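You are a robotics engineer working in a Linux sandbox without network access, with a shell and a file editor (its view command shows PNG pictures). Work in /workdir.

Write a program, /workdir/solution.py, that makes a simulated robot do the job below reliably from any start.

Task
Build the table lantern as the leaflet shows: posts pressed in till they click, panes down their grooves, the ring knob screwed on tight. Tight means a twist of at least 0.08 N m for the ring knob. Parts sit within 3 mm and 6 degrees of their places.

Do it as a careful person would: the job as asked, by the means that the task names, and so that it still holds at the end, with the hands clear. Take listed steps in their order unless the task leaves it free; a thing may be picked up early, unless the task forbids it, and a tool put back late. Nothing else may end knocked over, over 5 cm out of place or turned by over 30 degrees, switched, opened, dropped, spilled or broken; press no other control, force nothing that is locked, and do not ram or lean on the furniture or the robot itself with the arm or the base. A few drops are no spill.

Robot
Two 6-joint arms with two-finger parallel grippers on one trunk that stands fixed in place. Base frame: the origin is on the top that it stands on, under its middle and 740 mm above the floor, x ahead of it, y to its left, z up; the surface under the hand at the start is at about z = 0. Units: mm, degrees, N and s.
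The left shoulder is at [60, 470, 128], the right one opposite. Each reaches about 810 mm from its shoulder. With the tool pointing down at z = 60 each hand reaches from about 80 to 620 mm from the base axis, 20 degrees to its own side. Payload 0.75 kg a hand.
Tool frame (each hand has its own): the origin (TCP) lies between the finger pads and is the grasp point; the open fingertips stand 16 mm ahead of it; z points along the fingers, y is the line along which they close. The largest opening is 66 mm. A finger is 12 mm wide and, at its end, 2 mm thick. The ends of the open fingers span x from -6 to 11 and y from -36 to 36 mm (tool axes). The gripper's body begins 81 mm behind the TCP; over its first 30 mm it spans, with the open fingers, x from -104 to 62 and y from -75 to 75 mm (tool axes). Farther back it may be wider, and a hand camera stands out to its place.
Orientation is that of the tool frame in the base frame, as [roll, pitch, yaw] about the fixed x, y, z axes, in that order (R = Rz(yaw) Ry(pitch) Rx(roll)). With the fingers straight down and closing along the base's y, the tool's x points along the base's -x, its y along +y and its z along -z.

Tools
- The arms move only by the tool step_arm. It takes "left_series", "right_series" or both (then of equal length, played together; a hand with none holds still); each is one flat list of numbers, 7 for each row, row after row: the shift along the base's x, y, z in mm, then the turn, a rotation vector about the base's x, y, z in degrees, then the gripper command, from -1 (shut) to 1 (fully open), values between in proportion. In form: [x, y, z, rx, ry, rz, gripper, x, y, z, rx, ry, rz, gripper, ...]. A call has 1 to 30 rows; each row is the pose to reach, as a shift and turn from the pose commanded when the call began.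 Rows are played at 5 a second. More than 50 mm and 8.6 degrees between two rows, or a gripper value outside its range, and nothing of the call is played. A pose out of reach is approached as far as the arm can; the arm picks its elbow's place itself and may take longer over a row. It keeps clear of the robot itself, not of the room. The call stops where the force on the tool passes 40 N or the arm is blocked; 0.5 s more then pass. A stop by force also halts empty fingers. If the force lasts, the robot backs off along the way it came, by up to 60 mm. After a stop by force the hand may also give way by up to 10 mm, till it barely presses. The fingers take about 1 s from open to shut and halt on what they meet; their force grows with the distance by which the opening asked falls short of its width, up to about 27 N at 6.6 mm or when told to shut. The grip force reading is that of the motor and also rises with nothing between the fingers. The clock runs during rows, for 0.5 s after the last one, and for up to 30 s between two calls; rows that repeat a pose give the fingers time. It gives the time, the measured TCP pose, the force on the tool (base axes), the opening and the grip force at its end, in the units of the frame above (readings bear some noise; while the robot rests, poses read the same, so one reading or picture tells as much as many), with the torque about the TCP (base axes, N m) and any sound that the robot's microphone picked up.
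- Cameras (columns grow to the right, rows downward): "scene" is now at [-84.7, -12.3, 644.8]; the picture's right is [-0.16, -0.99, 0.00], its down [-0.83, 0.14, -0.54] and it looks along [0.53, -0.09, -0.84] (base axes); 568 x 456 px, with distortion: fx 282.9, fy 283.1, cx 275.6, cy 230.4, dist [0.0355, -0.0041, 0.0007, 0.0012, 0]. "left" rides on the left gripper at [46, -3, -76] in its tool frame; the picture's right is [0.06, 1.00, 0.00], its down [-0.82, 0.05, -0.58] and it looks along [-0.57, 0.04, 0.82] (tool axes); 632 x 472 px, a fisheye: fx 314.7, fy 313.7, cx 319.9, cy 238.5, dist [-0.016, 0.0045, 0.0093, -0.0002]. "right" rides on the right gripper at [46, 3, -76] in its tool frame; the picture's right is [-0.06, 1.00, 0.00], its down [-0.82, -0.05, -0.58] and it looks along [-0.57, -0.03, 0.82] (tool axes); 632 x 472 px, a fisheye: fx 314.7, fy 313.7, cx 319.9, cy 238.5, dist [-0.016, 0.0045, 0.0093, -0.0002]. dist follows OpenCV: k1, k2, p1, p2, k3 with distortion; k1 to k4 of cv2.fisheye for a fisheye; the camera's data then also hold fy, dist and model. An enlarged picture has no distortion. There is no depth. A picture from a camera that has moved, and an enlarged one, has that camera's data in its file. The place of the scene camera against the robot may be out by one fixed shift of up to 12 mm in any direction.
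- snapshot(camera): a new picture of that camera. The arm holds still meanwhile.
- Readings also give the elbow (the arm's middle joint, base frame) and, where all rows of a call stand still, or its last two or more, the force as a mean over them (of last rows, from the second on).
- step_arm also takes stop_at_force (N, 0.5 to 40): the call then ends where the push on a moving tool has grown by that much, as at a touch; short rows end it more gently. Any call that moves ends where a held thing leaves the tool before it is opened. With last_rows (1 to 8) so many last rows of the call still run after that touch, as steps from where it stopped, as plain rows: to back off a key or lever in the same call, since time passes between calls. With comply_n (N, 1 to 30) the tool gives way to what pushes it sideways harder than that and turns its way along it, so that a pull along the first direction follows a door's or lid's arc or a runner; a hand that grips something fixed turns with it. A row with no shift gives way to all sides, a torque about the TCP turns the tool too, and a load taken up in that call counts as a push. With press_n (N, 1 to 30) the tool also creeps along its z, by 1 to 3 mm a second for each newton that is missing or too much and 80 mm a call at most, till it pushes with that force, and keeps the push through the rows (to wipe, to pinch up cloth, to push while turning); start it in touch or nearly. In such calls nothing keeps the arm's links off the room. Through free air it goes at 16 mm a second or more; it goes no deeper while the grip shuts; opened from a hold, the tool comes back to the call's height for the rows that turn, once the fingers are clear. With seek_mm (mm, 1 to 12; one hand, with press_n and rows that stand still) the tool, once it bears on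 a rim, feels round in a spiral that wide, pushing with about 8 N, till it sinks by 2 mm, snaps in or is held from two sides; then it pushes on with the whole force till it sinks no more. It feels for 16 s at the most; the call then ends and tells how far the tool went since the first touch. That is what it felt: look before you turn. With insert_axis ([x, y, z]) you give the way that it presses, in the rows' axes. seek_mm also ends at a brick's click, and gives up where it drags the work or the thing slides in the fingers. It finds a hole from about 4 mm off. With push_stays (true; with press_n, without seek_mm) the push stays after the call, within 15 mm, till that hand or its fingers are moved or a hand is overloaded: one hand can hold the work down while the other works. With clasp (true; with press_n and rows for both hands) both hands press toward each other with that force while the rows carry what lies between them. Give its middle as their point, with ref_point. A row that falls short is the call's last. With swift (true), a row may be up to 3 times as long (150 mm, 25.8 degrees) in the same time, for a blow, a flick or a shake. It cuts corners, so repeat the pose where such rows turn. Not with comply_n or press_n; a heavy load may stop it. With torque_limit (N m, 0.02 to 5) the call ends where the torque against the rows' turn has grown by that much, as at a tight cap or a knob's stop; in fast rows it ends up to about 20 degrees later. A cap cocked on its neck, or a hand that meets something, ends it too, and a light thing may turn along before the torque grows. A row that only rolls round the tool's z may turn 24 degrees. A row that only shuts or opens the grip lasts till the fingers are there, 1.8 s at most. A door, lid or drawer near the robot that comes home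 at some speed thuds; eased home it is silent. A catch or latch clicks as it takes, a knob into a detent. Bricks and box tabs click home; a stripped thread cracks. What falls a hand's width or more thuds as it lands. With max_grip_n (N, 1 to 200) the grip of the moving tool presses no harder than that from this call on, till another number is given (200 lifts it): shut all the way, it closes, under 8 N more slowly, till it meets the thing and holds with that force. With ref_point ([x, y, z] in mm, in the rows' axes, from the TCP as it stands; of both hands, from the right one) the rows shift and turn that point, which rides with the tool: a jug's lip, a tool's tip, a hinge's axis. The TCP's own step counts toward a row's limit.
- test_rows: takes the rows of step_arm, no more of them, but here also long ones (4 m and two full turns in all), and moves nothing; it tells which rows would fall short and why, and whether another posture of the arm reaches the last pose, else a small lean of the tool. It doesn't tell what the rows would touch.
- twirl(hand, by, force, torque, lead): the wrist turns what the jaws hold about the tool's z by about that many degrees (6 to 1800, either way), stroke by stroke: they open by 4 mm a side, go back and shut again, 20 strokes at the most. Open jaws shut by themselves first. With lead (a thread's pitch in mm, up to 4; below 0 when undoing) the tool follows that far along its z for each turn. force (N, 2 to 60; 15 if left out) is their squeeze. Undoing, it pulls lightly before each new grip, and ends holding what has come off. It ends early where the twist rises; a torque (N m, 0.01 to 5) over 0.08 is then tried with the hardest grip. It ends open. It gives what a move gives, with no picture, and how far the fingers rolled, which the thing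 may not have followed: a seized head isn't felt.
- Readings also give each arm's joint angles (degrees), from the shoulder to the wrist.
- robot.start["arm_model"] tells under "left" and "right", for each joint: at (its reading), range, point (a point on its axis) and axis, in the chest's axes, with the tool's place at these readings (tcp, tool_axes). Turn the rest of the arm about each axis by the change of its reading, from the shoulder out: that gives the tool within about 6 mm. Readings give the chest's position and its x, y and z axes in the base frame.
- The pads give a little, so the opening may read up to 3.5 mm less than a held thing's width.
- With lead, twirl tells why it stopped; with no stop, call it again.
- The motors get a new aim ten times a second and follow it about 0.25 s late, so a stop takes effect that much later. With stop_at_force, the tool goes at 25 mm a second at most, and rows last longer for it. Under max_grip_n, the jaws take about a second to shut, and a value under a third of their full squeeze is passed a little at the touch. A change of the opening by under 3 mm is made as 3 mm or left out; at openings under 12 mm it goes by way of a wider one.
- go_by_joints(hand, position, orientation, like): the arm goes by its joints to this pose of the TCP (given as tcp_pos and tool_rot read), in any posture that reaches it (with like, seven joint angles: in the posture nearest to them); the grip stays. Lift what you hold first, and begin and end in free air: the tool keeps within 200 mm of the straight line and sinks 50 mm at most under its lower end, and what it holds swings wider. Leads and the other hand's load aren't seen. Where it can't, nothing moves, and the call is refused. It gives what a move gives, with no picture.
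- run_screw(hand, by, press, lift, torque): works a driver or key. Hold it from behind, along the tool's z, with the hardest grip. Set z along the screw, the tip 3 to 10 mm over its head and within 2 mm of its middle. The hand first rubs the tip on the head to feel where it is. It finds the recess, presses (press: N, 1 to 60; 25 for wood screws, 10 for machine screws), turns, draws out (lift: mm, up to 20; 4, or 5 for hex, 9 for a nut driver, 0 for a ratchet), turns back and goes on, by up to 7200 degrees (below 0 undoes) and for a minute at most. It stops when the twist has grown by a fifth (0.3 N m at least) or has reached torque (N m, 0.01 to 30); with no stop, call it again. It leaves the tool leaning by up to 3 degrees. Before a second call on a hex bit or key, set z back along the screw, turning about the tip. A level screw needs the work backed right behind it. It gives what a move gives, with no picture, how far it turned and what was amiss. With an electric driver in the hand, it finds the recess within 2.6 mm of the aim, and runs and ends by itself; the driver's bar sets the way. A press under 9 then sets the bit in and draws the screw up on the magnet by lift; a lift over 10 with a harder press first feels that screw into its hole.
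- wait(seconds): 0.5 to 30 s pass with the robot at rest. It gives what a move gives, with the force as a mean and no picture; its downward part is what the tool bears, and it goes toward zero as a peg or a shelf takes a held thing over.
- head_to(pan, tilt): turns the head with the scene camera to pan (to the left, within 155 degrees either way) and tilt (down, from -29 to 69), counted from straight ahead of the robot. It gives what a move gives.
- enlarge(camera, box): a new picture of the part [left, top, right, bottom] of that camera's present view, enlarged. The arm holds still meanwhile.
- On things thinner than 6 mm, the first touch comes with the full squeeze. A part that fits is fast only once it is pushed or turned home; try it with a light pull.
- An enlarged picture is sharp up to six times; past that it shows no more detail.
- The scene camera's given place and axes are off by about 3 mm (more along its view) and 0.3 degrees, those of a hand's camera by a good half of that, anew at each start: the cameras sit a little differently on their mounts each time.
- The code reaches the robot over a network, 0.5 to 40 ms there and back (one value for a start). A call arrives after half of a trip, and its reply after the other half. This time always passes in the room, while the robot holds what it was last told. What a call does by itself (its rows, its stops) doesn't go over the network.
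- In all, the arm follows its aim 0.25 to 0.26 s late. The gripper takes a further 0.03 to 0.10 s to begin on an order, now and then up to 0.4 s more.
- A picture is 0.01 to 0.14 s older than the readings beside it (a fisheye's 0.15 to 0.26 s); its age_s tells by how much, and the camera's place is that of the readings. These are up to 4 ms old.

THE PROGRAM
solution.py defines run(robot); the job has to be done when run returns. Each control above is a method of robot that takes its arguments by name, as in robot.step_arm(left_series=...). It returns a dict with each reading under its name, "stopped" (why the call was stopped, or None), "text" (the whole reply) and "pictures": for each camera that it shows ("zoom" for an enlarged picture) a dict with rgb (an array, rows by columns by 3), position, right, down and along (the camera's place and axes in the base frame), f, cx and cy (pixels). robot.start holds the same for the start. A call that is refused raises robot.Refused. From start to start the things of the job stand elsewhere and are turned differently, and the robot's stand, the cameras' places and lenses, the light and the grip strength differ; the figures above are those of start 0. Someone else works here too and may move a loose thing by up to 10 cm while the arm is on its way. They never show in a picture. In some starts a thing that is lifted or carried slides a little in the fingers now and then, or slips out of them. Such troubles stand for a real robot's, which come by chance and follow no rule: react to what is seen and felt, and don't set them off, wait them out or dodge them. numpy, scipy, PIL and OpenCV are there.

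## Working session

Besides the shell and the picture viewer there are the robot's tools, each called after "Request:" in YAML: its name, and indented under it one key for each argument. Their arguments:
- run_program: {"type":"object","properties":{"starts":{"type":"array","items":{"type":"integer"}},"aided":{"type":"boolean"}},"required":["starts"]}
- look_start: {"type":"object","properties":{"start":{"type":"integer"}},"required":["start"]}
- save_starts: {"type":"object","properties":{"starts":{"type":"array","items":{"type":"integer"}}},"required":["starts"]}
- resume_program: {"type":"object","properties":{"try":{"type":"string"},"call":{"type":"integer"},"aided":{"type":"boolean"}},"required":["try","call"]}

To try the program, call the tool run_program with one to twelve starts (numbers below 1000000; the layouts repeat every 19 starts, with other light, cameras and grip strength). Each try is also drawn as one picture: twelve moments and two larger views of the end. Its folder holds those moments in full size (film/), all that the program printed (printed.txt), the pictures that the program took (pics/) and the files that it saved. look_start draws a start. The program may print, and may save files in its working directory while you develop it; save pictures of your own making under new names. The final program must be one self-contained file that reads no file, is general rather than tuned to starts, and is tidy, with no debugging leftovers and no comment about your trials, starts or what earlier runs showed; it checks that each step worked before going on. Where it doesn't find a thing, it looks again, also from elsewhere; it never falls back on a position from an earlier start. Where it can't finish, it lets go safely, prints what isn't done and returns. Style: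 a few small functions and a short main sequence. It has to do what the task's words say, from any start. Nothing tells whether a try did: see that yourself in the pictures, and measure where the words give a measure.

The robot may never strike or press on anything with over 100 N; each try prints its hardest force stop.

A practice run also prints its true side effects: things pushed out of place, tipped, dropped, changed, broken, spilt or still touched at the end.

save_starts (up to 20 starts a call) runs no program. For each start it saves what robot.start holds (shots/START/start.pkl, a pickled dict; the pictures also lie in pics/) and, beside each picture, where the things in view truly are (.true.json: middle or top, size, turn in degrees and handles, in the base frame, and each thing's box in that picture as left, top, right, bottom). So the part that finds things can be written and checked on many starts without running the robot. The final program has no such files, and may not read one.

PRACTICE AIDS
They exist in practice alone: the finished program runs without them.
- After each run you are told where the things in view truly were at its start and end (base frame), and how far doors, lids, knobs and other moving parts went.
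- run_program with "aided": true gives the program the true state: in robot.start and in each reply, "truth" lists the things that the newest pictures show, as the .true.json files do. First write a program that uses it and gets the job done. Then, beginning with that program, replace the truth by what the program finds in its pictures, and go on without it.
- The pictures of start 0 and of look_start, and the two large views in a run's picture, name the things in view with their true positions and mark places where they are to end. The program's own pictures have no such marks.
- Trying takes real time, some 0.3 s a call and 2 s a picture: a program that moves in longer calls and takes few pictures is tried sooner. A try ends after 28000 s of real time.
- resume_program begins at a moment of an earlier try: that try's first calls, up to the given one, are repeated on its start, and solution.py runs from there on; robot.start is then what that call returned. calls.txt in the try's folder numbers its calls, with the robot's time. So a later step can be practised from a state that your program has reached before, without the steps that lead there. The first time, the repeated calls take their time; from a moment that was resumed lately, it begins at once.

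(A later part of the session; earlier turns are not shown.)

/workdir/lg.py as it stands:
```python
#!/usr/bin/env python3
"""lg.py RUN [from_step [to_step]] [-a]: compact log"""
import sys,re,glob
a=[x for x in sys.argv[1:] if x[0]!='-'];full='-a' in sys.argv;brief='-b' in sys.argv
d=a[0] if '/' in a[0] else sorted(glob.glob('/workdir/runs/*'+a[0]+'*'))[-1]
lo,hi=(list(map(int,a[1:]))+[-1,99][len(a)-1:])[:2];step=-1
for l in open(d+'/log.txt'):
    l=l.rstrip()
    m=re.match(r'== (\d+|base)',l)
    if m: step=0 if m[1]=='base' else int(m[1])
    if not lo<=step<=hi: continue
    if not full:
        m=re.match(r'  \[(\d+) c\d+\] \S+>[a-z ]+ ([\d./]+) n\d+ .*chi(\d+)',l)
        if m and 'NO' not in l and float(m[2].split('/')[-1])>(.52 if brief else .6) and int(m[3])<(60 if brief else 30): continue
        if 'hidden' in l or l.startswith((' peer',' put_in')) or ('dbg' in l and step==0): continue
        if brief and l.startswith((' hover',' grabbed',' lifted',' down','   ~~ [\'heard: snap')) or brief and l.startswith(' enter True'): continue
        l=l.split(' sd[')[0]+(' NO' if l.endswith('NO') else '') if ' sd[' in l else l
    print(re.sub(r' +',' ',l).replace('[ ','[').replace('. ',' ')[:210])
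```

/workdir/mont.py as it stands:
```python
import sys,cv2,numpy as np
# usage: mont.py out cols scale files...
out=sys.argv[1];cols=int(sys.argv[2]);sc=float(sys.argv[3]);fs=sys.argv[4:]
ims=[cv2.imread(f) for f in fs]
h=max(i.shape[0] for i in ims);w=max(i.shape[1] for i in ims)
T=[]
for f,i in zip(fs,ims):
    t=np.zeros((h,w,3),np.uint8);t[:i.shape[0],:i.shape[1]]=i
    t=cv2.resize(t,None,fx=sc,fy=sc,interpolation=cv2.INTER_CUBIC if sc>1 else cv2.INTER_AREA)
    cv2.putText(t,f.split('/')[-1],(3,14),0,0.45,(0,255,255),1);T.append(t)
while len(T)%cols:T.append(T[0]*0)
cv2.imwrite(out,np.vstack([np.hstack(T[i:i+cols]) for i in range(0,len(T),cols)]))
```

Request:
run_program:
  starts: [5,3,9,18]

```text
start 5: the program ran to its end; ended at 1053 s after 617 calls; force stops 0; side effects: none; picture: runs/027_start5/film.png
truly, at the start (base frame, mm): cast lantern base middle [305.0, 98.0, 17.0], turned 95.0 degrees; snowflake pane middle [429.0, 368.0, 64.0], turned -6.0 degrees; snowflake pane middle [423.0, 318.0, 64.0], turned -6.0 degrees; snowflake pane middle [418.0, 268.0, 64.0], turned -6.0 degrees; snowflake pane middle [413.0, 219.0, 64.0], turned -6.0 degrees; beeswax candle middle [180.0, -242.0, 35.0], turned -21.0 degrees; top frame middle [356.0, -97.0, 6.0], turned -144.0 degrees; lantern roof middle [473.0, -305.0, 38.0], turned -178.0 degrees; corner post middle [260.0, 374.0, 76.0], turned -108.0 degrees; corner post middle [244.0, 327.0, 76.0], turned -108.0 degrees; corner post middle [229.0, 279.0, 76.0], turned -108.0 degrees; corner post middle [213.0, 232.0, 76.0], turned -108.0 degrees; ring knob middle [231.0, -374.0, 8.0], turned -116.0 degrees; post board middle [237.0, 303.0, 11.0], turned -108.0 degrees; pane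 board middle [421.0, 291.0, 13.0], turned -96.0 degrees; lantern leaflet middle [617.0, 126.0, 133.0], turned -93.0 degrees
truly, at the end (base frame, mm): cast lantern base middle [290.0, 83.0, 17.0], turned 84.0 degrees; snowflake pane middle [294.0, 132.0, 81.0], turned -6.0 degrees; snowflake pane middle [240.0, 87.0, 81.0], turned -96.0 degrees; snowflake pane middle [285.0, 32.0, 81.0], turned -6.0 degrees; snowflake pane middle [339.0, 77.0, 81.0], turned -96.0 degrees; beeswax candle middle [290.0, 83.0, 59.0], turned -125.0 degrees; top frame middle [290.0, 83.0, 145.0], turned 174.0 degrees; lantern roof middle [290.0, 83.0, 181.0], turned 83.0 degrees; corner post middle [245.0, 137.0, 79.0], turned -96.0 degrees; corner post middle [345.0, 127.0, 79.0], turned -6.0 degrees; corner post middle [235.0, 38.0, 79.0], turned -6.0 degrees; corner post middle [334.0, 28.0, 79.0], turned -96.0 degrees; ring knob middle [290.0, 83.0, 232.0], turned -90.0 degrees; post board middle [236.0, 303.0, 11.0], turned -108.0 degrees; pane board middle [420.0, 291.0, 13.0], turned -96.0 degrees; lantern leaflet middle [617.0, 126.0, 133.0], turned -93.0 degrees
Trouble: the pane sticks
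Trouble: the ring knob does not sit in its place
END c617 t1053 r1741 step 12

start 3: the program ran to its end; ended at 1147 s after 632 calls; force stops 0; side effects: none; picture: runs/027_start3/film.png
truly, at the start (base frame, mm): cast lantern base middle [212.0, 26.0, 17.0], turned 39.0 degrees; snowflake pane middle [383.0, 376.0, 64.0], turned -9.0 degrees; snowflake pane middle [375.0, 326.0, 64.0], turned -9.0 degrees; snowflake pane middle [367.0, 277.0, 64.0], turned -9.0 degrees; snowflake pane middle [359.0, 228.0, 64.0], turned -9.0 degrees; beeswax candle middle [195.0, -303.0, 35.0], turned 161.0 degrees; top frame middle [139.0, -179.0, 6.0], turned -176.0 degrees; lantern roof middle [375.0, -184.0, 38.0], turned -60.0 degrees; corner post middle [196.0, 308.0, 76.0], turned -124.0 degrees; corner post middle [168.0, 266.0, 76.0], turned -124.0 degrees; corner post middle [141.0, 225.0, 76.0], turned -124.0 degrees; corner post middle [113.0, 183.0, 76.0], turned -124.0 degrees; ring knob middle [392.0, -331.0, 8.0], turned 67.0 degrees; pane board middle [371.0, 300.0, 13.0], turned -99.0 degrees; lantern leaflet middle [581.0, 10.0, 133.0], turned -89.0 degrees; post board middle [154.0, 246.0, 11.0], turned -124.0 degrees
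truly, at the end (base frame, mm): cast lantern base middle [276.0, 54.0, 17.0], turned 73.0 degrees; snowflake pane middle [324.0, 39.0, 81.0], turned -106.0 degrees; snowflake pane middle [289.0, 101.0, 81.0], turned -17.0 degrees; snowflake pane middle [228.0, 68.0, 81.0], turned -107.0 degrees; snowflake pane middle [261.0, 5.0, 81.0], turned -17.0 degrees; beeswax candle middle [276.0, 54.0, 59.0], turned 54.0 degrees; top frame middle [275.0, 54.0, 145.0], turned 73.0 degrees; lantern roof middle [287.0, 90.0, 189.0], turned 40.0 degrees; corner post middle [213.0, 20.0, 79.0], turned -107.0 degrees; corner post middle [309.0, -9.0, 79.0], turned -107.0 degrees; corner post middle [338.0, 87.0, 79.0], turned -106.0 degrees; corner post middle [242.0, 116.0, 79.0], turned -106.0 degrees; ring knob middle [287.0, 90.0, 240.0], turned 144.0 degrees
Trouble: the pane sticks
Trouble: the ring knob is not in the fingers
Trouble: the roof is not where it was expected
Trouble: the roof is not where it was expected
Trouble: the roof is not where it was expected
Trouble: the roof is not where it was expected
Not done: ring knob
END c632 t1147 r1852 step 12

start 9: the program ran to its end; ended at 926 s after 512 calls; force stops 0; side effects: none; picture: runs/027_start9/film.png
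truly, at the start (base frame, mm): cast lantern base middle [357.0, -45.0, 17.0], turned 167.0 degrees; snowflake pane middle [414.0, 229.0, 64.0], turned 1.0 degrees; snowflake pane middle [415.0, 179.0, 64.0], turned 1.0 degrees; snowflake pane middle [416.0, 129.0, 64.0], turned 1.0 degrees; snowflake pane middle [417.0, 79.0, 64.0], turned 1.0 degrees; beeswax candle middle [207.0, -402.0, 35.0], turned 114.0 degrees; top frame middle [293.0, -206.0, 6.0], turned -95.0 degrees; lantern roof middle [446.0, -255.0, 38.0], turned -94.0 degrees; corner post middle [157.0, 243.0, 76.0], turned -71.0 degrees; corner post middle [173.0, 196.0, 76.0], turned -71.0 degrees; corner post middle [189.0, 149.0, 76.0], turned -71.0 degrees; corner post middle [205.0, 101.0, 76.0], turned -71.0 degrees; ring knob middle [139.0, -209.0, 8.0], turned -95.0 degrees; pane board middle [415.0, 152.0, 13.0], turned -89.0 degrees; post board middle [181.0, 172.0, 11.0], turned -71.0 degrees; lantern leaflet middle [629.0, -113.0, 133.0], turned -90.0 degrees
truly, at the end (base frame, mm): cast lantern base middle [287.0, 5.0, 17.0], turned 123.0 degrees; snowflake pane middle [328.0, 33.0, 81.0], turned -57.0 degrees; snowflake pane middle [260.0, 46.0, 81.0], turned -147.0 degrees; snowflake pane middle [246.0, -23.0, 81.0], turned -57.0 degrees; snowflake pane middle [315.0, -36.0, 81.0], turned -147.0 degrees; beeswax candle middle [288.0, 6.0, 59.0], turned 57.0 degrees; top frame middle [288.0, 6.0, 145.0], turned -147.0 degrees; lantern roof middle [288.0, 6.0, 181.0], turned -57.0 degrees; corner post middle [273.0, -64.0, 79.0], turned -56.0 degrees; corner post middle [357.0, -9.0, 79.0], turned -56.0 degrees; corner post middle [218.0, 19.0, 79.0], turned -146.0 degrees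; corner post middle [302.0, 74.0, 79.0], turned -57.0 degrees; ring knob middle [139.0, -209.0, 8.0], turned -95.0 degrees
Trouble: no hand can bring the ring knob to its place
Trouble: no hand can bring the ring knob to its place
Trouble: no hand can bring the ring knob to its place
Trouble: no hand can bring the ring knob to its place
Trouble: no hand can bring the ring knob to its place
Not done: ring knob
END c512 t926 r1537 step 12

start 18: the program ran to its end; ended at 980 s after 523 calls; force stops 0; side effects: none; picture: runs/027_start18/film.png
truly, at the start (base frame, mm): cast lantern base middle [287.0, -36.0, 17.0], turned -116.0 degrees; snowflake pane middle [389.0, 288.0, 64.0], turned 12.0 degrees; snowflake pane middle [399.0, 239.0, 64.0], turned 12.0 degrees; snowflake pane middle [409.0, 190.0, 64.0], turned 12.0 degrees; snowflake pane middle [420.0, 141.0, 64.0], turned 12.0 degrees; beeswax candle middle [244.0, -462.0, 20.0], turned -78.0 degrees; top frame middle [287.0, -247.0, 6.0], turned 179.0 degrees; lantern roof middle [453.0, -297.0, 38.0], turned 107.0 degrees; corner post middle [208.0, 316.0, 76.0], turned -84.0 degrees; corner post middle [213.0, 267.0, 76.0], turned -84.0 degrees; corner post middle [218.0, 217.0, 76.0], turned -84.0 degrees; corner post middle [223.0, 167.0, 76.0], turned -84.0 degrees; ring knob middle [239.0, -408.0, 8.0], turned 141.0 degrees; pane board middle [405.0, 213.0, 13.0], turned -78.0 degrees; post board middle [216.0, 242.0, 11.0], turned -84.0 degrees; lantern leaflet middle [624.0, 6.0, 133.0], turned -91.0 degrees
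truly, at the end (base frame, mm): cast lantern base middle [280.0, 54.0, 17.0], turned -85.0 degrees; snowflake pane middle [231.0, 50.0, 81.0], turned -85.0 degrees; snowflake pane middle [285.0, 4.0, 81.0], turned 5.0 degrees; snowflake pane middle [329.0, 58.0, 81.0], turned -85.0 degrees; snowflake pane middle [275.0, 104.0, 81.0], turned 5.0 degrees; beeswax candle middle [280.0, 55.0, 59.0], turned 116.0 degrees; top frame middle [280.0, 54.0, 145.0], turned 95.0 degrees; lantern roof middle [280.0, 54.0, 181.0], turned -175.0 degrees; corner post middle [226.0, 100.0, 79.0], turned 5.0 degrees; corner post middle [235.0, 0.0, 79.0], turned 5.0 degrees; corner post middle [334.0, 9.0, 79.0], turned -85.0 degrees; corner post middle [325.0, 109.0, 79.0], turned 5.0 degrees; ring knob middle [148.0, -321.0, 8.0], turned -180.0 degrees
Trouble: the fingers have missed the ring knob
Trouble: the fingers have missed the ring knob
Trouble: the fingers have missed the ring knob
Trouble: a move of the left arm was refused: row 1 steps farther than a row can; nothing moved
Trouble: the fingers have missed the ring knob
Not done: ring knob
END c523 t980 r1549 step 12
```

```bash
cd /workdir; ./lg.py 027_start5 6 9 -b | head -40; ./lg.py 027_start5 12
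```

```text
== 6 pane c193 t390 r733
 way 0.6 [('left', [4.0, 0.0, 95.0, 0.0, 180.0, 0.0])]
 dbg sits [-0.3 0.3 -0.3 1.3 -0.1 0.1]
== 7 pane c224 t448 r830
 way 0.6 [('left', [4.0, 0.0, 95.0, 0.0, 180.0, 0.0])]
 dbg sits [0.6 -1.1 -0.1 -0.9 0.4 -0.1]
== 8 pane c257 t510 r922
 way 0.6 [('left', [4.0, 0.0, 95.0, 0.0, 180.0, 0.0])]
 dbg sits [-0.2 0.5 -0.2 1.2 0.4 0.3]
== 9 pane c287 t568 r1009
 way 0.5 [('left', [3.0, 0.0, 95.0, 0.0, 175.0, 0.0])]
 TROUBLE the right hand has no place to look from c297
 TROUBLE the pane sticks c310
 FREE [('left', 1.9, array([337.1, 74.6, 237.8]))] c310 t610 r1066
 found base[291 82 0] post b[239 303 0] pane b[423 289 0] roof[471 -307 0] top fr[355 -98 0] ring k[247 -384 14]
== 9 pane c324 t616 r1087
 way 0.0 [('left', [3.0, 0.0, 95.0, 0.0, 175.0, 0.0])]
 TROUBLE the right hand has no place to look from c325
 dbg sits [0.2 0.1 -0.1 0.9 0.3 0.1]
== 12 ring knob c397 t746 r1279
 way 10.2 [('right', [0.0, 6.0, -3.0, 47.0, -47.0, 81.0]), ('left', [-0.0, 0.0, 34.0, 0.0, 180.0, 0.0])]
 grabbed gap 22.4 hold err [0.3 0 1.3 0 -0 -0 ] grip 32.6
 lifted 22.4 [0.1, 0.3, -1.7] [0.02, -0.07, 0.03] c406 t771 r1300
 grabbed gap 4.9 hold err [-0.7 -0 -0.2 -0 -0.1 0 ] grip 32.5
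 hover [0.5 0.8 14.7 -0.6 0.7 0.1] q [-59.2 19.3 57.9 0.2 102.1 -149.9]
 hover [1.2 0 14.9 -0.7 0.9 0.1] q [-59.1 19.3 57.9 0.2 102.2 -149.8]
 enter False [-1.7 0.7 6 -0.4 1.2 -0 ] [2.6, -5.1, 5.6] [-0.02, 0.03, 0.01]
 hover [1 1.1 12.2 -0.2 0.2 -0.1] q [-59 20.8 53.7 0 105.9 -149.7]
 hover [0.2 0.7 13.2 -0.4 0.6 -0.2] q [-59 20.4 53 0.1 106.3 -149.6]
 enter True [0.7 -1.1 -1.9 -0.2 -0.2 -0.1] [1.3, -4.0, 0.6] [0.02, 0.02, 0.0]
 down [0.7 -1.1 -1.9 -0.2 -0.2 -0.1] [1.3, -4.0, 0.6] [0.02, 0.02, 0.0] 4.9
 dbg screw 90 4.9 [-0.02, -0.02, 0.01] [1.0, -1.8, -0.2] [2.5 -2.6 -1.7]
 dbg screw 180 4.9 [0.03, -0.03, 0.0] [2.5, -3.0, 0.3] [1.3 -3.7 -2.3]
 dbg screw 270 4.9 [-0.06, -0.03, 0.01] [-0.8, -1.8, 0.0] [1.4 -2.7 -2.3]
 dbg screw 360 4.6 [0.09, 0.0, 0.05] [-1.2, -0.1, 7.4] [-3.7 2.2 7 ]
 dbg screw 450 4.6 [0.06, 0.03, 0.02] [-0.2, -1.4, 7.9] [-4.3 1.7 6.9]
 dbg screw 540 3.0 [-0.02, -0.03, 0.04] [-2.1, 1.0, 2.4] [-2.2 1.9 3.4]
 dbg screw 630 3.0 [0.03, 0.08, 0.04] [-0.2, -0.4, 0.7] [-2.9 2.7 1.8]
 dbg screw 720 4.6 [0.01, 0.08, 0.02] [1.1, -3.6, 4.8] [0.9 0.1 6.7]
 dbg screw 810 4.6 [0.05, -0.01, 0.05] [-0.1, -0.3, -0.7] [2.5 -0.1 6.6]
 dbg screw 900 4.6 [0.13, 0.07, 0.05] [0.3, -0.7, 5.4] [-0.3 0.7 6.8]
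 dbg screw 990 4.6 [0.05, 0.04, 0.05] [0.7, -0.1, 0.5] [0 -0.6 6.5]
 dbg screw 1080 4.6 [0.02, 0.04, 0.04] [0.3, -1.8, 4.4] [-0.6 0.4 5.8]
 dbg screw 1170 4.6 [0.0, 0.01, 0.05] [-0.7, -0.9, 1.5] [-0.6 -0.6 5.5]
 dbg screw 1260 4.6 [0.1, 0.04, 0.04] [0.5, -1.6, 9.4] [0.1 -0.2 4.7]
 dbg screw 1350 4.6 [0.02, 0.03, 0.06] [0.5, 0.9, 2.0] [0.2 -0.4 4.3]
 dbg screw 1440 2.7 [-0.02, -0.08, 0.05] [0.3, 0.0, 2.1] [1 -1 0.2]
 dbg screw 1530 2.7 [0.09, 0.0, 0.06] [0.1, -2.1, 4.7] [0.6 -0.6 -0.7]
 dbg screw 1620 4.6 [0.11, 0.01, 0.03] [0.2, -1.3, 0.7] [-0.4 0.1 4.7]
 dbg screw 1710 4.6 [0.1, 0.01, 0.02] [0.5, -1.0, 1.1] [-0.1 0.5 4.9]
 dbg screw 1725 4.6 [0.08, 0.04, 0.06] [1.0, -0.5, 0.8] [-0.5 0.5 4.9]
 dbg screw 1740 4.6 [0.08, -0.01, 0.05] [1.0, 0.3, -0.4] [-0.6 0.5 5 ]
 dbg screw 1755 2.7 [0.12, 0.04, 0.03] [0.7, -1.0, 3.6] [1.1 -1.8 -1 ]
 dbg screw 1770 2.7 [0.03, 0.01, 0.02] [-1.0, 1.0, 3.6] [1.2 -1.8 -1 ]
 dbg screw 1785 2.7 [0.05, 0.01, 0.06] [-0.1, 0.5, 2.4] [1.4 -1.9 -1 ]
 dbg screw 1800 2.7 [0.13, 0.0, 0.04] [1.7, -0.9, 4.9] [1.3 -2.5 -1.4]
 dbg screw 1815 2.7 [0.11, -0.04, 0.06] [-0.6, -0.4, 4.7] [1.5 -2.5 -1.4]
 dbg screw 1830 2.7 [0.0, -0.05, 0.04] [0.0, 0.6, 2.8] [1.7 -2.5 -1.4]
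 dbg screw 1845 2.7 [0.1, -0.07, 0.04] [-0.1, -0.2, 5.3] [1.7 -2.4 -1.5]
 dbg screw 1860 2.7 [-0.01, -0.09, 0.07] [-0.4, -0.9, 3.8] [1.9 -2.3 -1.5]
 dbg screw 1875 2.7 [0.07, 0.0, 0.05] [0.0, -0.6, 3.4] [2.3 -2.2 -1.5]
 dbg screw 1890 2.7 [-0.01, -0.06, 0.04] [-0.6, 1.9, 1.6] [2.4 -2.1 -1.5]
 dbg screw 1905 2.7 [0.04, -0.01, 0.07] [-1.3, 1.8, 2.1] [2.5 -2.1 -1.6]
 dbg screw 1920 2.7 [0.05, 0.0, 0.03] [-0.4, 1.0, 2.9] [2.1 -1.9 -1.8]
 dbg screw 1935 4.9 [0.13, 0.06, 0.05] [0.6, -2.7, 2.0] [-1.1 1 4.5]
 dbg screw 1950 4.9 [0.1, 0.04, 0.05] [0.8, -2.0, 1.1] [-1 0.8 4.5]
 dbg screw 1965 4.9 [0.04, 0.0, 0.06] [1.3, -1.6, 1.8] [-0.6 0.8 4.6]
 dbg screw 1980 4.9 [0.01, 0.02, 0.03] [-0.4, -0.2, 0.8] [0.1 0.8 5 ]
 dbg screw 1995 4.9 [0.14, 0.01, 0.07] [3.1, -3.1, 1.6] [-0.5 0.5 5 ]
 dbg screw 2010 4.9 [0.02, -0.11, 0.05] [-1.6, 1.6, -0.5] [0.6 1.3 5.5]
 dbg screw 2025 4.9 [0.02, 0.01, 0.04] [1.8, -1.5, 0.9] [-0.4 0.6 5.7]
 dbg screw 2040 4.9 [0.01, -0.11, 0.07] [0.9, 0.2, 0.7] [-0.3 0.7 5.9]
 dbg screw 2055 4.9 [0.03, -0.08, 0.01] [1.8, -0.3, 0.1] [-0.2 0.7 6 ]
 dbg screw 2070 4.9 [0.06, 0.09, -0.01] [1.6, -0.4, 0.3] [-0.2 0.7 6.1]
 dbg screw 2085 4.9 [0.06, 0.01, 0.02] [1.1, -0.9, -0.9] [-0.2 0.7 6.1]
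 dbg screw 2100 4.9 [0.04, 0.07, 0.0] [0.7, -1.9, 0.1] [-0.1 1 6.1]
 dbg screw 2115 4.9 [0.05, -0.01, 0.09] [-0.8, 0.6, 4.8] [1.2 -1.2 -0.1]
 dbg screw 2130 4.9 [0.18, 0.03, 0.06] [0.7, -0.1, 8.8] [1.4 -1.3 -0.1]
 dbg screw 2145 4.9 [0.13, -0.04, 0.03] [0.1, 0.6, 6.2] [1.9 -1.9 -0.2]
 dbg screw 2160 4.9 [0.08, -0.01, 0.03] [0.0, -0.8, 6.8] [1.9 -2.6 -0 ]
 dbg screw 2175 4.9 [0.1, 0.01, 0.06] [1.6, -0.6, 4.7] [2.1 -3.1 -0.1]
 dbg screw 2190 4.9 [0.11, 0.04, -0.01] [0.9, -0.6, 5.6] [2.3 -3.9 0.2]
 dbg screw 2205 4.9 [0.18, -0.01, 0.06] [3.0, -2.1, 8.5] [2.2 -5 -0.1]
 dbg screw 2220 4.9 [0.11, -0.04, 0.03] [2.8, -2.4, 8.5] [2.1 -5.3 0.1]
 dbg screw 2235 4.9 [0.01, -0.07, 0.09] [1.8, -1.4, 7.4] [1.7 -5.8 0.5]
 dbg screw 2250 4.9 [0.11, -0.01, 0.05] [2.7, -2.5, 8.8] [1.6 -5.9 0.7]
 dbg screw 2265 4.9 [0.01, -0.06, 0.04] [1.6, -2.0, 6.0] [1.6 -5.9 0.7]
 dbg screw 2280 4.9 [-0.01, -0.15, 0.05] [0.3, -0.8, 5.0] [2.4 -4.8 -0.3]
 dbg screw 2295 4.2 [0.01, -0.05, 0.04] [0.7, 2.0, 0.3] [1.2 1.5 2.4]
 dbg screw 2310 4.2 [-0.01, 0.02, 0.07] [1.3, 0.7, -0.2] [1.6 0.9 2.4]
 dbg screw 2325 4.2 [-0.04, -0.01, 0.09] [-1.2, 1.8, -0.1] [1.5 1.3 2.6]
 dbg screw 2340 4.2 [0.04, -0.01, 0.07] [0.3, 1.4, 0.1] [1.4 1.3 2.7]
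 dbg screw 2355 4.2 [0.03, -0.01, 0.01] [-0.8, 0.8, 0.0] [1.4 1.3 2.8]
 dbg screw 2370 4.2 [0.04, 0.02, 0.04] [-0.4, 0.7, -0.5] [1.1 1.3 2.9]
 dbg screw 2385 4.2 [0.04, 0.02, 0.0] [-1.1, 0.5, 0.4] [0.9 1.2 3 ]
 dbg screw 2400 4.2 [-0.02, 0.0, 0.02] [-1.0, 0.1, -0.1] [0.6 1.2 3.1]
 dbg screw 2415 4.2 [0.03, 0.0, 0.02] [0.8, -1.3, -0.6] [0.1 1.5 3.2]
 dbg screw 2430 4.2 [-0.07, 0.0, 0.04] [-0.5, 1.3, -0.3] [0.3 1.8 3.3]
 dbg screw 2445 4.2 [0.05, 0.01, 0.04] [0.2, -1.3, 0.1] [0.3 1.8 3.3]
 dbg screw 2460 4.2 [-0.01, -0.01, 0.03] [-0.4, -0.3, -0.2] [-0 1.9 3.4]
 dbg screw 2475 4.6 [-0.01, -0.02, 0.04] [0.6, -1.4, -0.1] [-1.3 -0.5 2 ]
 dbg screw 2490 4.6 [0.04, 0.06, 0.01] [0.3, -1.9, 0.2] [-1.1 -1.2 2.1]
 dbg screw 2505 4.6 [0.0, -0.04, 0.04] [0.1, -0.6, 0.7] [-1.3 -0.8 2.1]
 dbg screw 2520 4.6 [0.0, 0.0, 0.03] [1.7, -1.1, -0.6] [-1.2 -1.3 2.1]
 dbg screw 2535 4.6 [-0.04, -0.02, 0.02] [0.9, -0.7, 0.1] [-1 -0.8 2.2]
 dbg screw 2550 4.6 [0.0, 0.01, 0.01] [1.8, -3.0, 0.7] [-0.5 -1.7 2.3]
 dbg screw 2565 4.6 [0.07, 0.01, 0.05] [1.6, -2.3, 0.3] [-1.1 -1.4 2.2]
 dbg screw 2580 4.6 [-0.02, -0.05, 0.03] [0.5, -0.1, 0.1] [-0.6 -0.8 2.3]
 dbg screw 2595 4.6 [-0.01, 0.07, 0.02] [1.8, -2.0, 0.4] [-0.6 -1.3 2.3]
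 dbg screw 2610 4.6 [0.05, -0.01, 0.01] [0.7, -1.5, -1.4] [-0.2 -1.2 2.4]
 dbg screw 2625 4.6 [-0.02, -0.06, 0.02] [-1.0, -1.3, -0.1] [-1 -0.9 2.3]
 dbg screw 2640 4.6 [-0.09, -0.04, 0.03] [0.6, -1.9, 0.4] [-0.8 -0.7 2.4]
 dbg screw 2655 4.9 [-0.06, 0.03, 0.05] [1.5, -0.8, 5.5] [-1.3 2.3 -1.6]
 dbg screw 2670 4.9 [-0.06, -0.02, 0.06] [1.3, -0.5, 3.3] [-0.6 1.5 -1.7]
 dbg screw 2685 4.9 [0.05, 0.06, 0.22] [1.2, -1.1, 5.4] [-0.8 1.5 -1.7]
 dbg screw 2700 5.3 [-0.04, 0.16, 0.43] [1.3, -3.4, 3.8] [-0.8 1.4 -1.7]
 dbg screw 2715 8.4 [-0.07, 0.21, 0.52] [1.4, -0.6, 8.1] [-0.1 1.6 -1.8]
 [204 c589] left>roof 0.54/0.53 n863 d[-1.5 0.8 -11 0.8 -0.2 -1.3] chi84
 [206 c590] right>roof 0.12/0.29 n888 d[0 -0.2 -0.2 -0.1 0.1 -0.1] chi1 NO
 [207 c590] right>ring knob 0.79 n77 d[2.5 0.1 -11.2 -0.2 -0.3 -0.7] chi78
 dbg sits [-4 1.5 -16.4 -0.9 1.3 179 ]
 TROUBLE the ring knob does not sit in its place c590
 FREE [] c590 t1022 r1689
 [209 c604] scene>base 0.54/0.53 n1104 d[-0.3 0 0.5 -0.1 0.2 -0.1] chi3
 found base[291 82 0] post b[239 303 0] pane b[423 289 0]
== 12 ring knob c604 t1033 r1708
 way 3.0 [('left', [-0.0, 0.0, 34.0, 0.0, 180.0, 0.0])]
 [212 c606] left>roof 0.57/0.63 n783 d[-2 1.3 -9.3 0.6 0.6 -0.8] chi59
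 [214 c609] left>roof 0.56/0.62 n702 d[-0.5 0.3 -4.7 0 -0.5 -0.6] chi39
 grabbed gap 4.9 hold err [0.4 -0 -3.1 -0 -0.4 -0 ] grip 32.9
 dbg screw 2730 7.2 [0.13, -0.07, 0.61] [-1.6, 0.0, 6.3] [3.7 -5.1 -13.1]
 dbg sits [0.1 -0.2 -0.7 0.1 -0.1 -32.8]
 FREE [] c617 t1053 r1736
 TROUBLE no clear way for the left arm c617
END c617 t1053 r1741
```

```bash
cd /workdir && ./lg.py 027_start18 12; ./lg.py 027_start18 0 1 -b; grep -h "dbg \[" runs/027_start18/log.txt | head -2
```

```text
== 12 ring knob c394 t782 r1309
 way 11.4 [('right', [-4.0, 12.0, 31.0, 76.0, 48.0, -37.0]), ('left', [0.0, -0.0, 34.0, -180.0, 0.0, 0.0])]
 grabbed gap 31.8 hold err [0.8 0 -0.6 0 -0.4 0 ] grip 30.4
 lifted 31.8 [-0.3, 0.3, -1.6] [-0.01, -0.04, -0.01] c403 t804 r1326
 [177 c410] left>ring knob 0.15/0.20 n154 d[-0.6 -1.3 0.3 0.4 0 0.6] chi15 NO
 TROUBLE the fingers have missed the ring knob c416
 FREE [('right', 31.8, array([288.1, 51.2, 328.9]))] c416 t824 r1349
 found base[282 53 0] post b[219 241 0] pane b[407 211 0]
== 12 ring knob c435 t840 r1372
 way 8.2 [('right', [-4.0, 12.0, 31.0, 76.0, 48.0, -37.0]), ('left', [0.0, -0.0, 34.0, -180.0, 0.0, 0.0])]
 [184 c442] left>ring knob 0.04/0.15 n158 d[-0.3 -2.2 -0.1 0.1 0 0.7] chi18 NO
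 TROUBLE the fingers have missed the ring knob c448
 FREE [('right', 31.8, array([292.8, 49.6, 325.2]))] c448 t862 r1396
 found base[283 53 0] post b[219 241 0] pane b[407 211 0]
== 12 ring knob c467 t878 r1420
 way 8.2 [('right', [-4.0, 12.0, 31.0, 76.0, 48.0, -37.0]), ('left', [0.0, -0.0, 34.0, -180.0, 0.0, 0.0])]
 [191 c474] left>ring knob 0.06/0.18 n159 d[-1.5 -1.9 0.6 -0.1 0 0.2] chi21 NO
 TROUBLE the fingers have missed the ring knob c480
 FREE [('right', 31.8, array([291.8, 51.9, 324.3]))] c480 t899 r1446
 !! refused step_arm row 1 steps farther than a row can; nothing moved
 TROUBLE a move of the left arm was refused: row 1 steps farther than a row can; nothing moved c488
 FREE [('right', 31.8, array([228.2, -455.1, 467.1]))] c488 t915 r1463
 found base[283 53 0] post b[218 241 0] pane b[407 211 0]
== 12 ring knob c495 t928 r1483
 way 8.2 [('right', [-4.0, 12.0, 31.0, 76.0, 48.0, -37.0]), ('left', [0.0, -0.0, 34.0, -180.0, 0.0, 0.0])]
 [198 c502] left>ring knob 0.14/0.22 n194 d[-0.7 -1.3 -0 -0.3 -0.4 1 ] chi14 NO
 TROUBLE the fingers have missed the ring knob c508
 TROUBLE giving up c508
 FREE [('right', 31.8, array([291 , 53 , 322.4]))] c508 t948 r1513
 FREE [] c522 t976 r1546
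END c523 t980 r1549
== base c30 t71 r231
 site [270 50 0 0 0 98.2] from [285.8 -40.8 0 -0 0 63.2] c30 t71 r257
 site [270 50 0 0 0 91.4] from [293 34.4 0 -0 0 86.4] c45 t115 r312
 site [279.7 51.4 0 0 0 94.9] from [279.7 51.4 -0 0 0 94.9] c60 t149 r360
== 1 candle c60 t149 r360
 dbg [0.3 0.8]
 way 3.4 [('right', [-6.0, 0.0, 62.0, 0.0, 130.0, 0.0])]
 dbg sits [0.5 -0.5 -0.7 -0.1 -0.2 -0 ]
    dbg [0.3 0.8]
```

```bash
cd /workdir && ./lg.py 027_start5 12 12 -a | grep -v "dbg screw" | head -48 | cut -c1-150; cat fits.sh
```

```text
== 12 ring knob c397 t746 r1279
 way 10.2 [('right', [0.0, 6.0, -3.0, 47.0, -47.0, 81.0]), ('left', [-0.0, 0.0, 34.0, 0.0, 180.0, 0.0])]
 [183 c401] right>ring knob 0.77 n290 d[-0.9 0.3 -0.8 0.3 2.9 -1.1] chi3 sd[0.2 0.5 0.1 0.3 0.4 0.4]
 [184 c404] right>ring knob 0.77 n221 d[0.6 -0.1 -0.1 0 -0 -0.3] chi1 sd[0.1 0.4 0.1 0.3 0.3 0.4]
 grabbed gap 22.4 hold err [0.3 0 1.3 0 -0 -0 ] grip 32.6
 lifted 22.4 [0.1, 0.3, -1.7] [0.02, -0.07, 0.03] c406 t771 r1300
 [185 c408] right>ring knob 0.71/0.72 n220 d[-0.1 0.8 -0.4 0.1 0.7 0.1] chi2 sd[0.2 0.5 0.1 0.5 0.4 1.6]
 [186 c411] left>ring knob 0.68/0.69 n177 d[-2.5 0 -0.4 0.2 0.3 0.1] chi2 sd[0.3 0.1 0.6 0.2 0.6 0.4]
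 [187 c414] left>ring knob 0.72/0.72 n204 d[0 0.3 0.2 0.1 -0.1 0 ] chi1 sd[0.2 0.1 0.4 0.1 0.6 0.3]
 grabbed gap 4.9 hold err [-0.7 -0 -0.2 -0 -0.1 0 ] grip 32.5
 put_in c418 t797 r1330
 peer right [62.4 -5.3 86.9 6.4 69.4 -13.2]
 [188 c422] left>roof 0.81 n669 d[0 -1.4 0.3 -0 -0 -0.2] chi1 sd[0.2 0.2 0.5 0.3 0.3 0.2]
 [189 c422] left>ring knob 0.85 n133 d[0.5 -0.1 -0.7 -0.7 0.6 0.1] chi3 sd[0.4 0.1 1.2 0.3 1.1 0.4]
 [190 c423] right>roof 0.80 n703 d[-0.8 -0.1 -0.3 -0 0.2 -0 ] chi0 sd[0.7 0.2 0.5 0.2 0.3 0.2]
 [191 c423] right>ring knob 0.74/0.74 n120 d[1.3 -0.5 -1 0.3 0.9 0.1] chi4 sd[0.7 0.3 0.4 0.3 1 0.5]
 hover [0.5 0.8 14.7 -0.6 0.7 0.1] q [-59.2 19.3 57.9 0.2 102.1 -149.9]
 [192 c425] left>roof 0.84 n643 d[-0 -0.2 -0.2 0.1 -0.1 0 ] chi0 sd[0.1 0.1 0.4 0.2 0.2 0.1]
 [193 c425] left>ring knob 0.88 n136 d[0 -0 -0.3 -0.1 0.3 -0 ] chi1 sd[0.2 0.1 0.5 0.2 0.8 0.3]
 [194 c426] right>roof 0.78 n760 d[0.1 0.1 -0 0.1 0.1 0.1] chi1 sd[0.5 0.2 0.4 0.2 0.2 0.2]
 [195 c426] right>ring knob 0.73/0.73 n132 d[0.8 -0.3 -0.2 -0 0.3 0 ] chi3 sd[0.5 0.2 0.3 0.2 0.8 0.4]
 hover [1.2 0 14.9 -0.7 0.9 0.1] q [-59.1 19.3 57.9 0.2 102.2 -149.8]
 enter False [-1.7 0.7 6 -0.4 1.2 -0 ] [2.6, -5.1, 5.6] [-0.02, 0.03, 0.01]
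 [196 c429] left>roof 0.44/0.82 n628 d[2.1 -0.2 12.3 0.3 -0.5 0.1] chi23 sd[0.2 0.2 0.5 0.4 0.4 0.2]
 [197 c429] left>ring knob 0.87 n133 d[0.3 0.1 -0.1 0.4 -0.6 -0.3] chi2 sd[0.4 0.1 1.2 0.2 1.1 0.4]
 [198 c430] right>roof 0.87 n720 d[-0.5 0.7 1.2 0.4 -0.1 0 ] chi3 sd[0.6 0.2 0.4 0.2 0.3 0.2]
 [199 c430] right>ring knob 0.75/0.75 n138 d[0.1 0.2 -0.1 0.1 -0.1 0.1] chi1 sd[0.5 0.2 0.3 0.3 0.9 0.4]
 hover [1 1.1 12.2 -0.2 0.2 -0.1] q [-59 20.8 53.7 0 105.9 -149.7]
 [200 c432] left>roof 0.59/0.82 n632 d[1.4 0 6.3 -0.5 0.1 0.1] chi6 sd[0.2 0.2 0.5 0.4 0.3 0.2]
 [201 c432] left>ring knob 0.87 n136 d[-0.1 0.1 0.2 0.2 -0 -0.3] chi1 sd[0.2 0.1 0.5 0.2 0.8 0.3]
 [202 c433] right>roof 0.86 n718 d[-0.1 0.4 0.6 0.4 0 0 ] chi2 sd[0.5 0.2 0.3 0.2 0.3 0.2]
 [203 c433] right>ring knob 0.72/0.72 n144 d[0.2 0.1 0.1 0.1 -0.1 0.1] chi1 sd[0.4 0.2 0.2 0.2 0.7 0.3]
 hover [0.2 0.7 13.2 -0.4 0.6 -0.2] q [-59 20.4 53 0.1 106.3 -149.6]
 enter True [0.7 -1.1 -1.9 -0.2 -0.2 -0.1] [1.3, -4.0, 0.6] [0.02, 0.02, 0.0]
 down [0.7 -1.1 -1.9 -0.2 -0.2 -0.1] [1.3, -4.0, 0.6] [0.02, 0.02, 0.0] 4.9
 [204 c589] left>roof 0.54/0.53 n863 d[-1.5 0.8 -11 0.8 -0.2 -1.3] chi84 sd[0.2 0.2 0.6 0.2 0.3 0.3]
 [205 c589] left>ring knob 0.74/0.73 n91 d[2.9 -0.9 -10.1 0.7 -0.4 12.4] chi22 sd[0.5 0.2 1.2 0.4 0.9 0.8]
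 [206 c590] right>roof 0.12/0.29 n888 d[0 -0.2 -0.2 -0.1 0.1 -0.1] chi1 sd[0.5 0.3 0.4 0.2 0.3 0.2] NO
 [207 c590] right>ring knob 0.79 n77 d[2.5 0.1 -11.2 -0.2 -0.3 -0.7] chi78 sd[0.6 0.3 0.4 0.4 0.9 0.5]
 dbg sits [-4 1.5 -16.4 -0.9 1.3 179 ]
 TROUBLE the ring knob does not sit in its place c590
 FREE [] c590 t1022 r1689
 [208 c604] scene>leaflet 0.80 n423 d[0.1 -0.7 0.5 -0.1 0 0 ] chi1 sd[0.4 0.7 0.5 0.1 0.1 0.2]
 [209 c604] scene>base 0.54/0.53 n1104 d[-0.3 0 0.5 -0.1 0.2 -0.1] chi3 sd[0.4 0.2 0.6 0.1 0.1 0.1]
 [210 c604] scene>post board 0.91 n341 d[-0 -0.4 0.1 -0 -0 -0 ] chi2 sd[0.5 0.3 0.7 0.1 0.1 0.1]
 [211 c604] scene>pane board 0.88 n473 d[-0.1 -0.2 -0.2 -0.1 -0.1 -0 ] chi1 sd[0.3 0.5 0.5 0.1 0.1 0.2]
 found base[291 82 0] post b[239 303 0] pane b[423 289 0]
== 12 ring knob c604 t1033 r1708
#!/bin/bash
# fits.sh run cols scale n1 n2 ...
d=$(ls -d /workdir/runs/$1*); c=$2; s=$3; shift 3; f=""
for n in "$@"; do f="$f $d/fits/$(printf %03d $n).jpg"; done
python3 /workdir/mont.py /tmp/m.png $c $s $f
```

```bash
cd /workdir && ./lg.py 027_start18 12 12 -a | head -12 | cut -c1-150; ./fits.sh 027_start18 3 0.62 172 173 174 175 176 177; ./lg.py 027_start5 9 9 -a | head -22 | cut -c1-150;  ./lg.py 027_start3 | grep -B8 -m1 "pane sticks" | cut -c1-150
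```

```text
== 12 ring knob c394 t782 r1309
 way 11.4 [('right', [-4.0, 12.0, 31.0, 76.0, 48.0, -37.0]), ('left', [0.0, -0.0, 34.0, -180.0, 0.0, 0.0])]
 [173 c398] right>ring knob 0.75/0.75 n281 d[-0.9 0.4 -0.7 0.2 0.7 -0.1] chi1 sd[0.2 0.5 0.1 0.3 0.4 0.4]
 [174 c401] right>ring knob 0.79 n289 d[-0.2 -0.3 -0.4 0.1 -0 0.3] chi1 sd[0.1 0.3 0.1 0.2 0.3 0.3]
 grabbed gap 31.8 hold err [0.8 0 -0.6 0 -0.4 0 ] grip 30.4
 lifted 31.8 [-0.3, 0.3, -1.6] [-0.01, -0.04, -0.01] c403 t804 r1326
 [175 c405] right>ring knob 0.68/0.69 n276 d[-0.2 0.8 -0.3 0 0.4 -0 ] chi1 sd[0.2 0.4 0.1 0.3 0.4 1.6]
 [176 c407] left>ring knob 0.70/0.72 n168 d[-1.6 -1.1 0.2 -0.3 -0.3 0.1] chi2 sd[0.2 0.1 0.7 0.2 0.5 0.4]
 [177 c410] left>ring knob 0.15/0.20 n154 d[-0.6 -1.3 0.3 0.4 0 0.6] chi15 sd[0.5 0.5 0.8 0.2 0.5 0.4] NO
 TROUBLE the fingers have missed the ring knob c416
 FREE [('right', 31.8, array([288.1, 51.2, 328.9]))] c416 t824 r1349
 [178 c435] scene>leaflet 0.82 n405 d[0.1 -0.6 0.6 0 -0 -0.1] chi1 sd[0.5 0.8 0.6 0.2 0.1 0.3]
== 9 pane c287 t568 r1009
 way 0.5 [('left', [3.0, 0.0, 95.0, 0.0, 175.0, 0.0])]
 [137 c291] left>pane board 0.80 n808 d[0.6 0.1 0.5 0.1 0.1 -0.1] chi1 sd[0.3 0.3 0.6 0.3 0.2 0.2]
 [--- c291] left>pane hidden
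 [138 c294] left>pane board 0.77 n645 d[-0.2 0.2 0.1 0.1 0.2 -0 ] chi1 sd[0.3 0.3 0.5 0.3 0.2 0.2]
 [--- c294] left>pane hidden
 grabbed gap 1.9 hold err [-0.4 0 1 -0 0 0 ] grip 32.9
 lifted 1.9 [-0.1, -0.1, -1.6] [-0.03, -0.01, -0.01] c296 t591 r1033
 put_in c296 t591 r1033
 TROUBLE the right hand has no place to look from c297
 [139 c298] left>base 0.59/0.60 n1159 d[-1.2 0.9 0.6 0.1 0.2 0 ] chi1 sd[0.6 0.5 1 0.2 0.2 0.2]
 [--- c298] left>pane hidden
 [140 c299] right>base 0.66/0.65 n1165 d[-0.7 2.3 1.1 0.2 -0.1 -0 ] chi1 sd[0.3 1.2 1 0.1 0.1 0.1]
 [--- c299] right>pane hidden
 [141 c300] scene>pane 0.78 n535 d[-0.9 2.6 -5.7 1.2 0.1 0.2] chi16 sd[0.5 0.7 0.9 0.3 0.3 0.4]
 hover [0.1 0.3 129.7 0.1 -0.6 -0.1] q [-52.9 25.2 50.1 -4.4 101.1 42.5]
 [142 c303] left>base 0.61/0.61 n1234 d[-0 0.3 -0.3 0.1 -0.1 0.1] chi0 sd[0.5 0.4 0.8 0.2 0.2 0.2]
 [--- c303] left>pane hidden
 hover [0.5 0.7 129.3 0.1 -0.7 -0.1] q [-52.9 25.2 50.2 -4.5 101 42.4]
 enter True [0.4 -2.3 116.6 -0.3 0.1 -0.1] [1.3, -4.6, 2.2] [-0.04, 0.0, -0.04]
 TROUBLE the pane sticks c310
 FREE [('left', 1.9, array([337.1, 74.6, 237.8]))] c310 t610 r1066
 way 0.5 [('left', [3.0, 0.0, 95.0, 0.0, 175.0, 0.0])]
 [113 c234] left>pane board 0.60/0.59 n1316 d[-0.6 0.3 -0 -0 0.2 -0.1] chi1
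 grabbed gap 1.8 hold err [0.6 0 1.7 -0 0.6 -0 ] grip 32.8
 lifted 1.8 [-0.6, -0.5, -0.9] [-0.05, -0.02, -0.02] c237 t468 r855
 [116 c241] right>pane 0.61/0.60 n309 d[-3.2 2.2 1.8 0.3 0.4 1.1] chi10
 hover [0.1 0.5 129.2 -0.2 0.1 0.2] q [-68 33.2 37.9 3.4 106.1 -50.2]
 hover [0.2 0.8 129.2 0.1 0.2 0.2] q [-67.9 33.2 37.9 3.4 106 -50.3]
 enter True [-0.7 -3 115.3 -0.3 0.2 -0.6] [1.6, -4.9, 1.4] [0.08, 0.1, 0.02]
 TROUBLE the pane sticks c247Traceback (most recent call last):
  File "/workdir/./lg.py", line 18, in <module>
    print(re.sub(r' +',' ',l).replace('[ ','[').replace('. ',' ')[:210])
    ~~~~~^^^^^^^^^^^^^^^^^^^^^^^^^^^^^^^^^^^^^^^^^^^^^^^^^^^^^^^^^^^^^^^
BrokenPipeError: [Errno 32] Broken pipe
```

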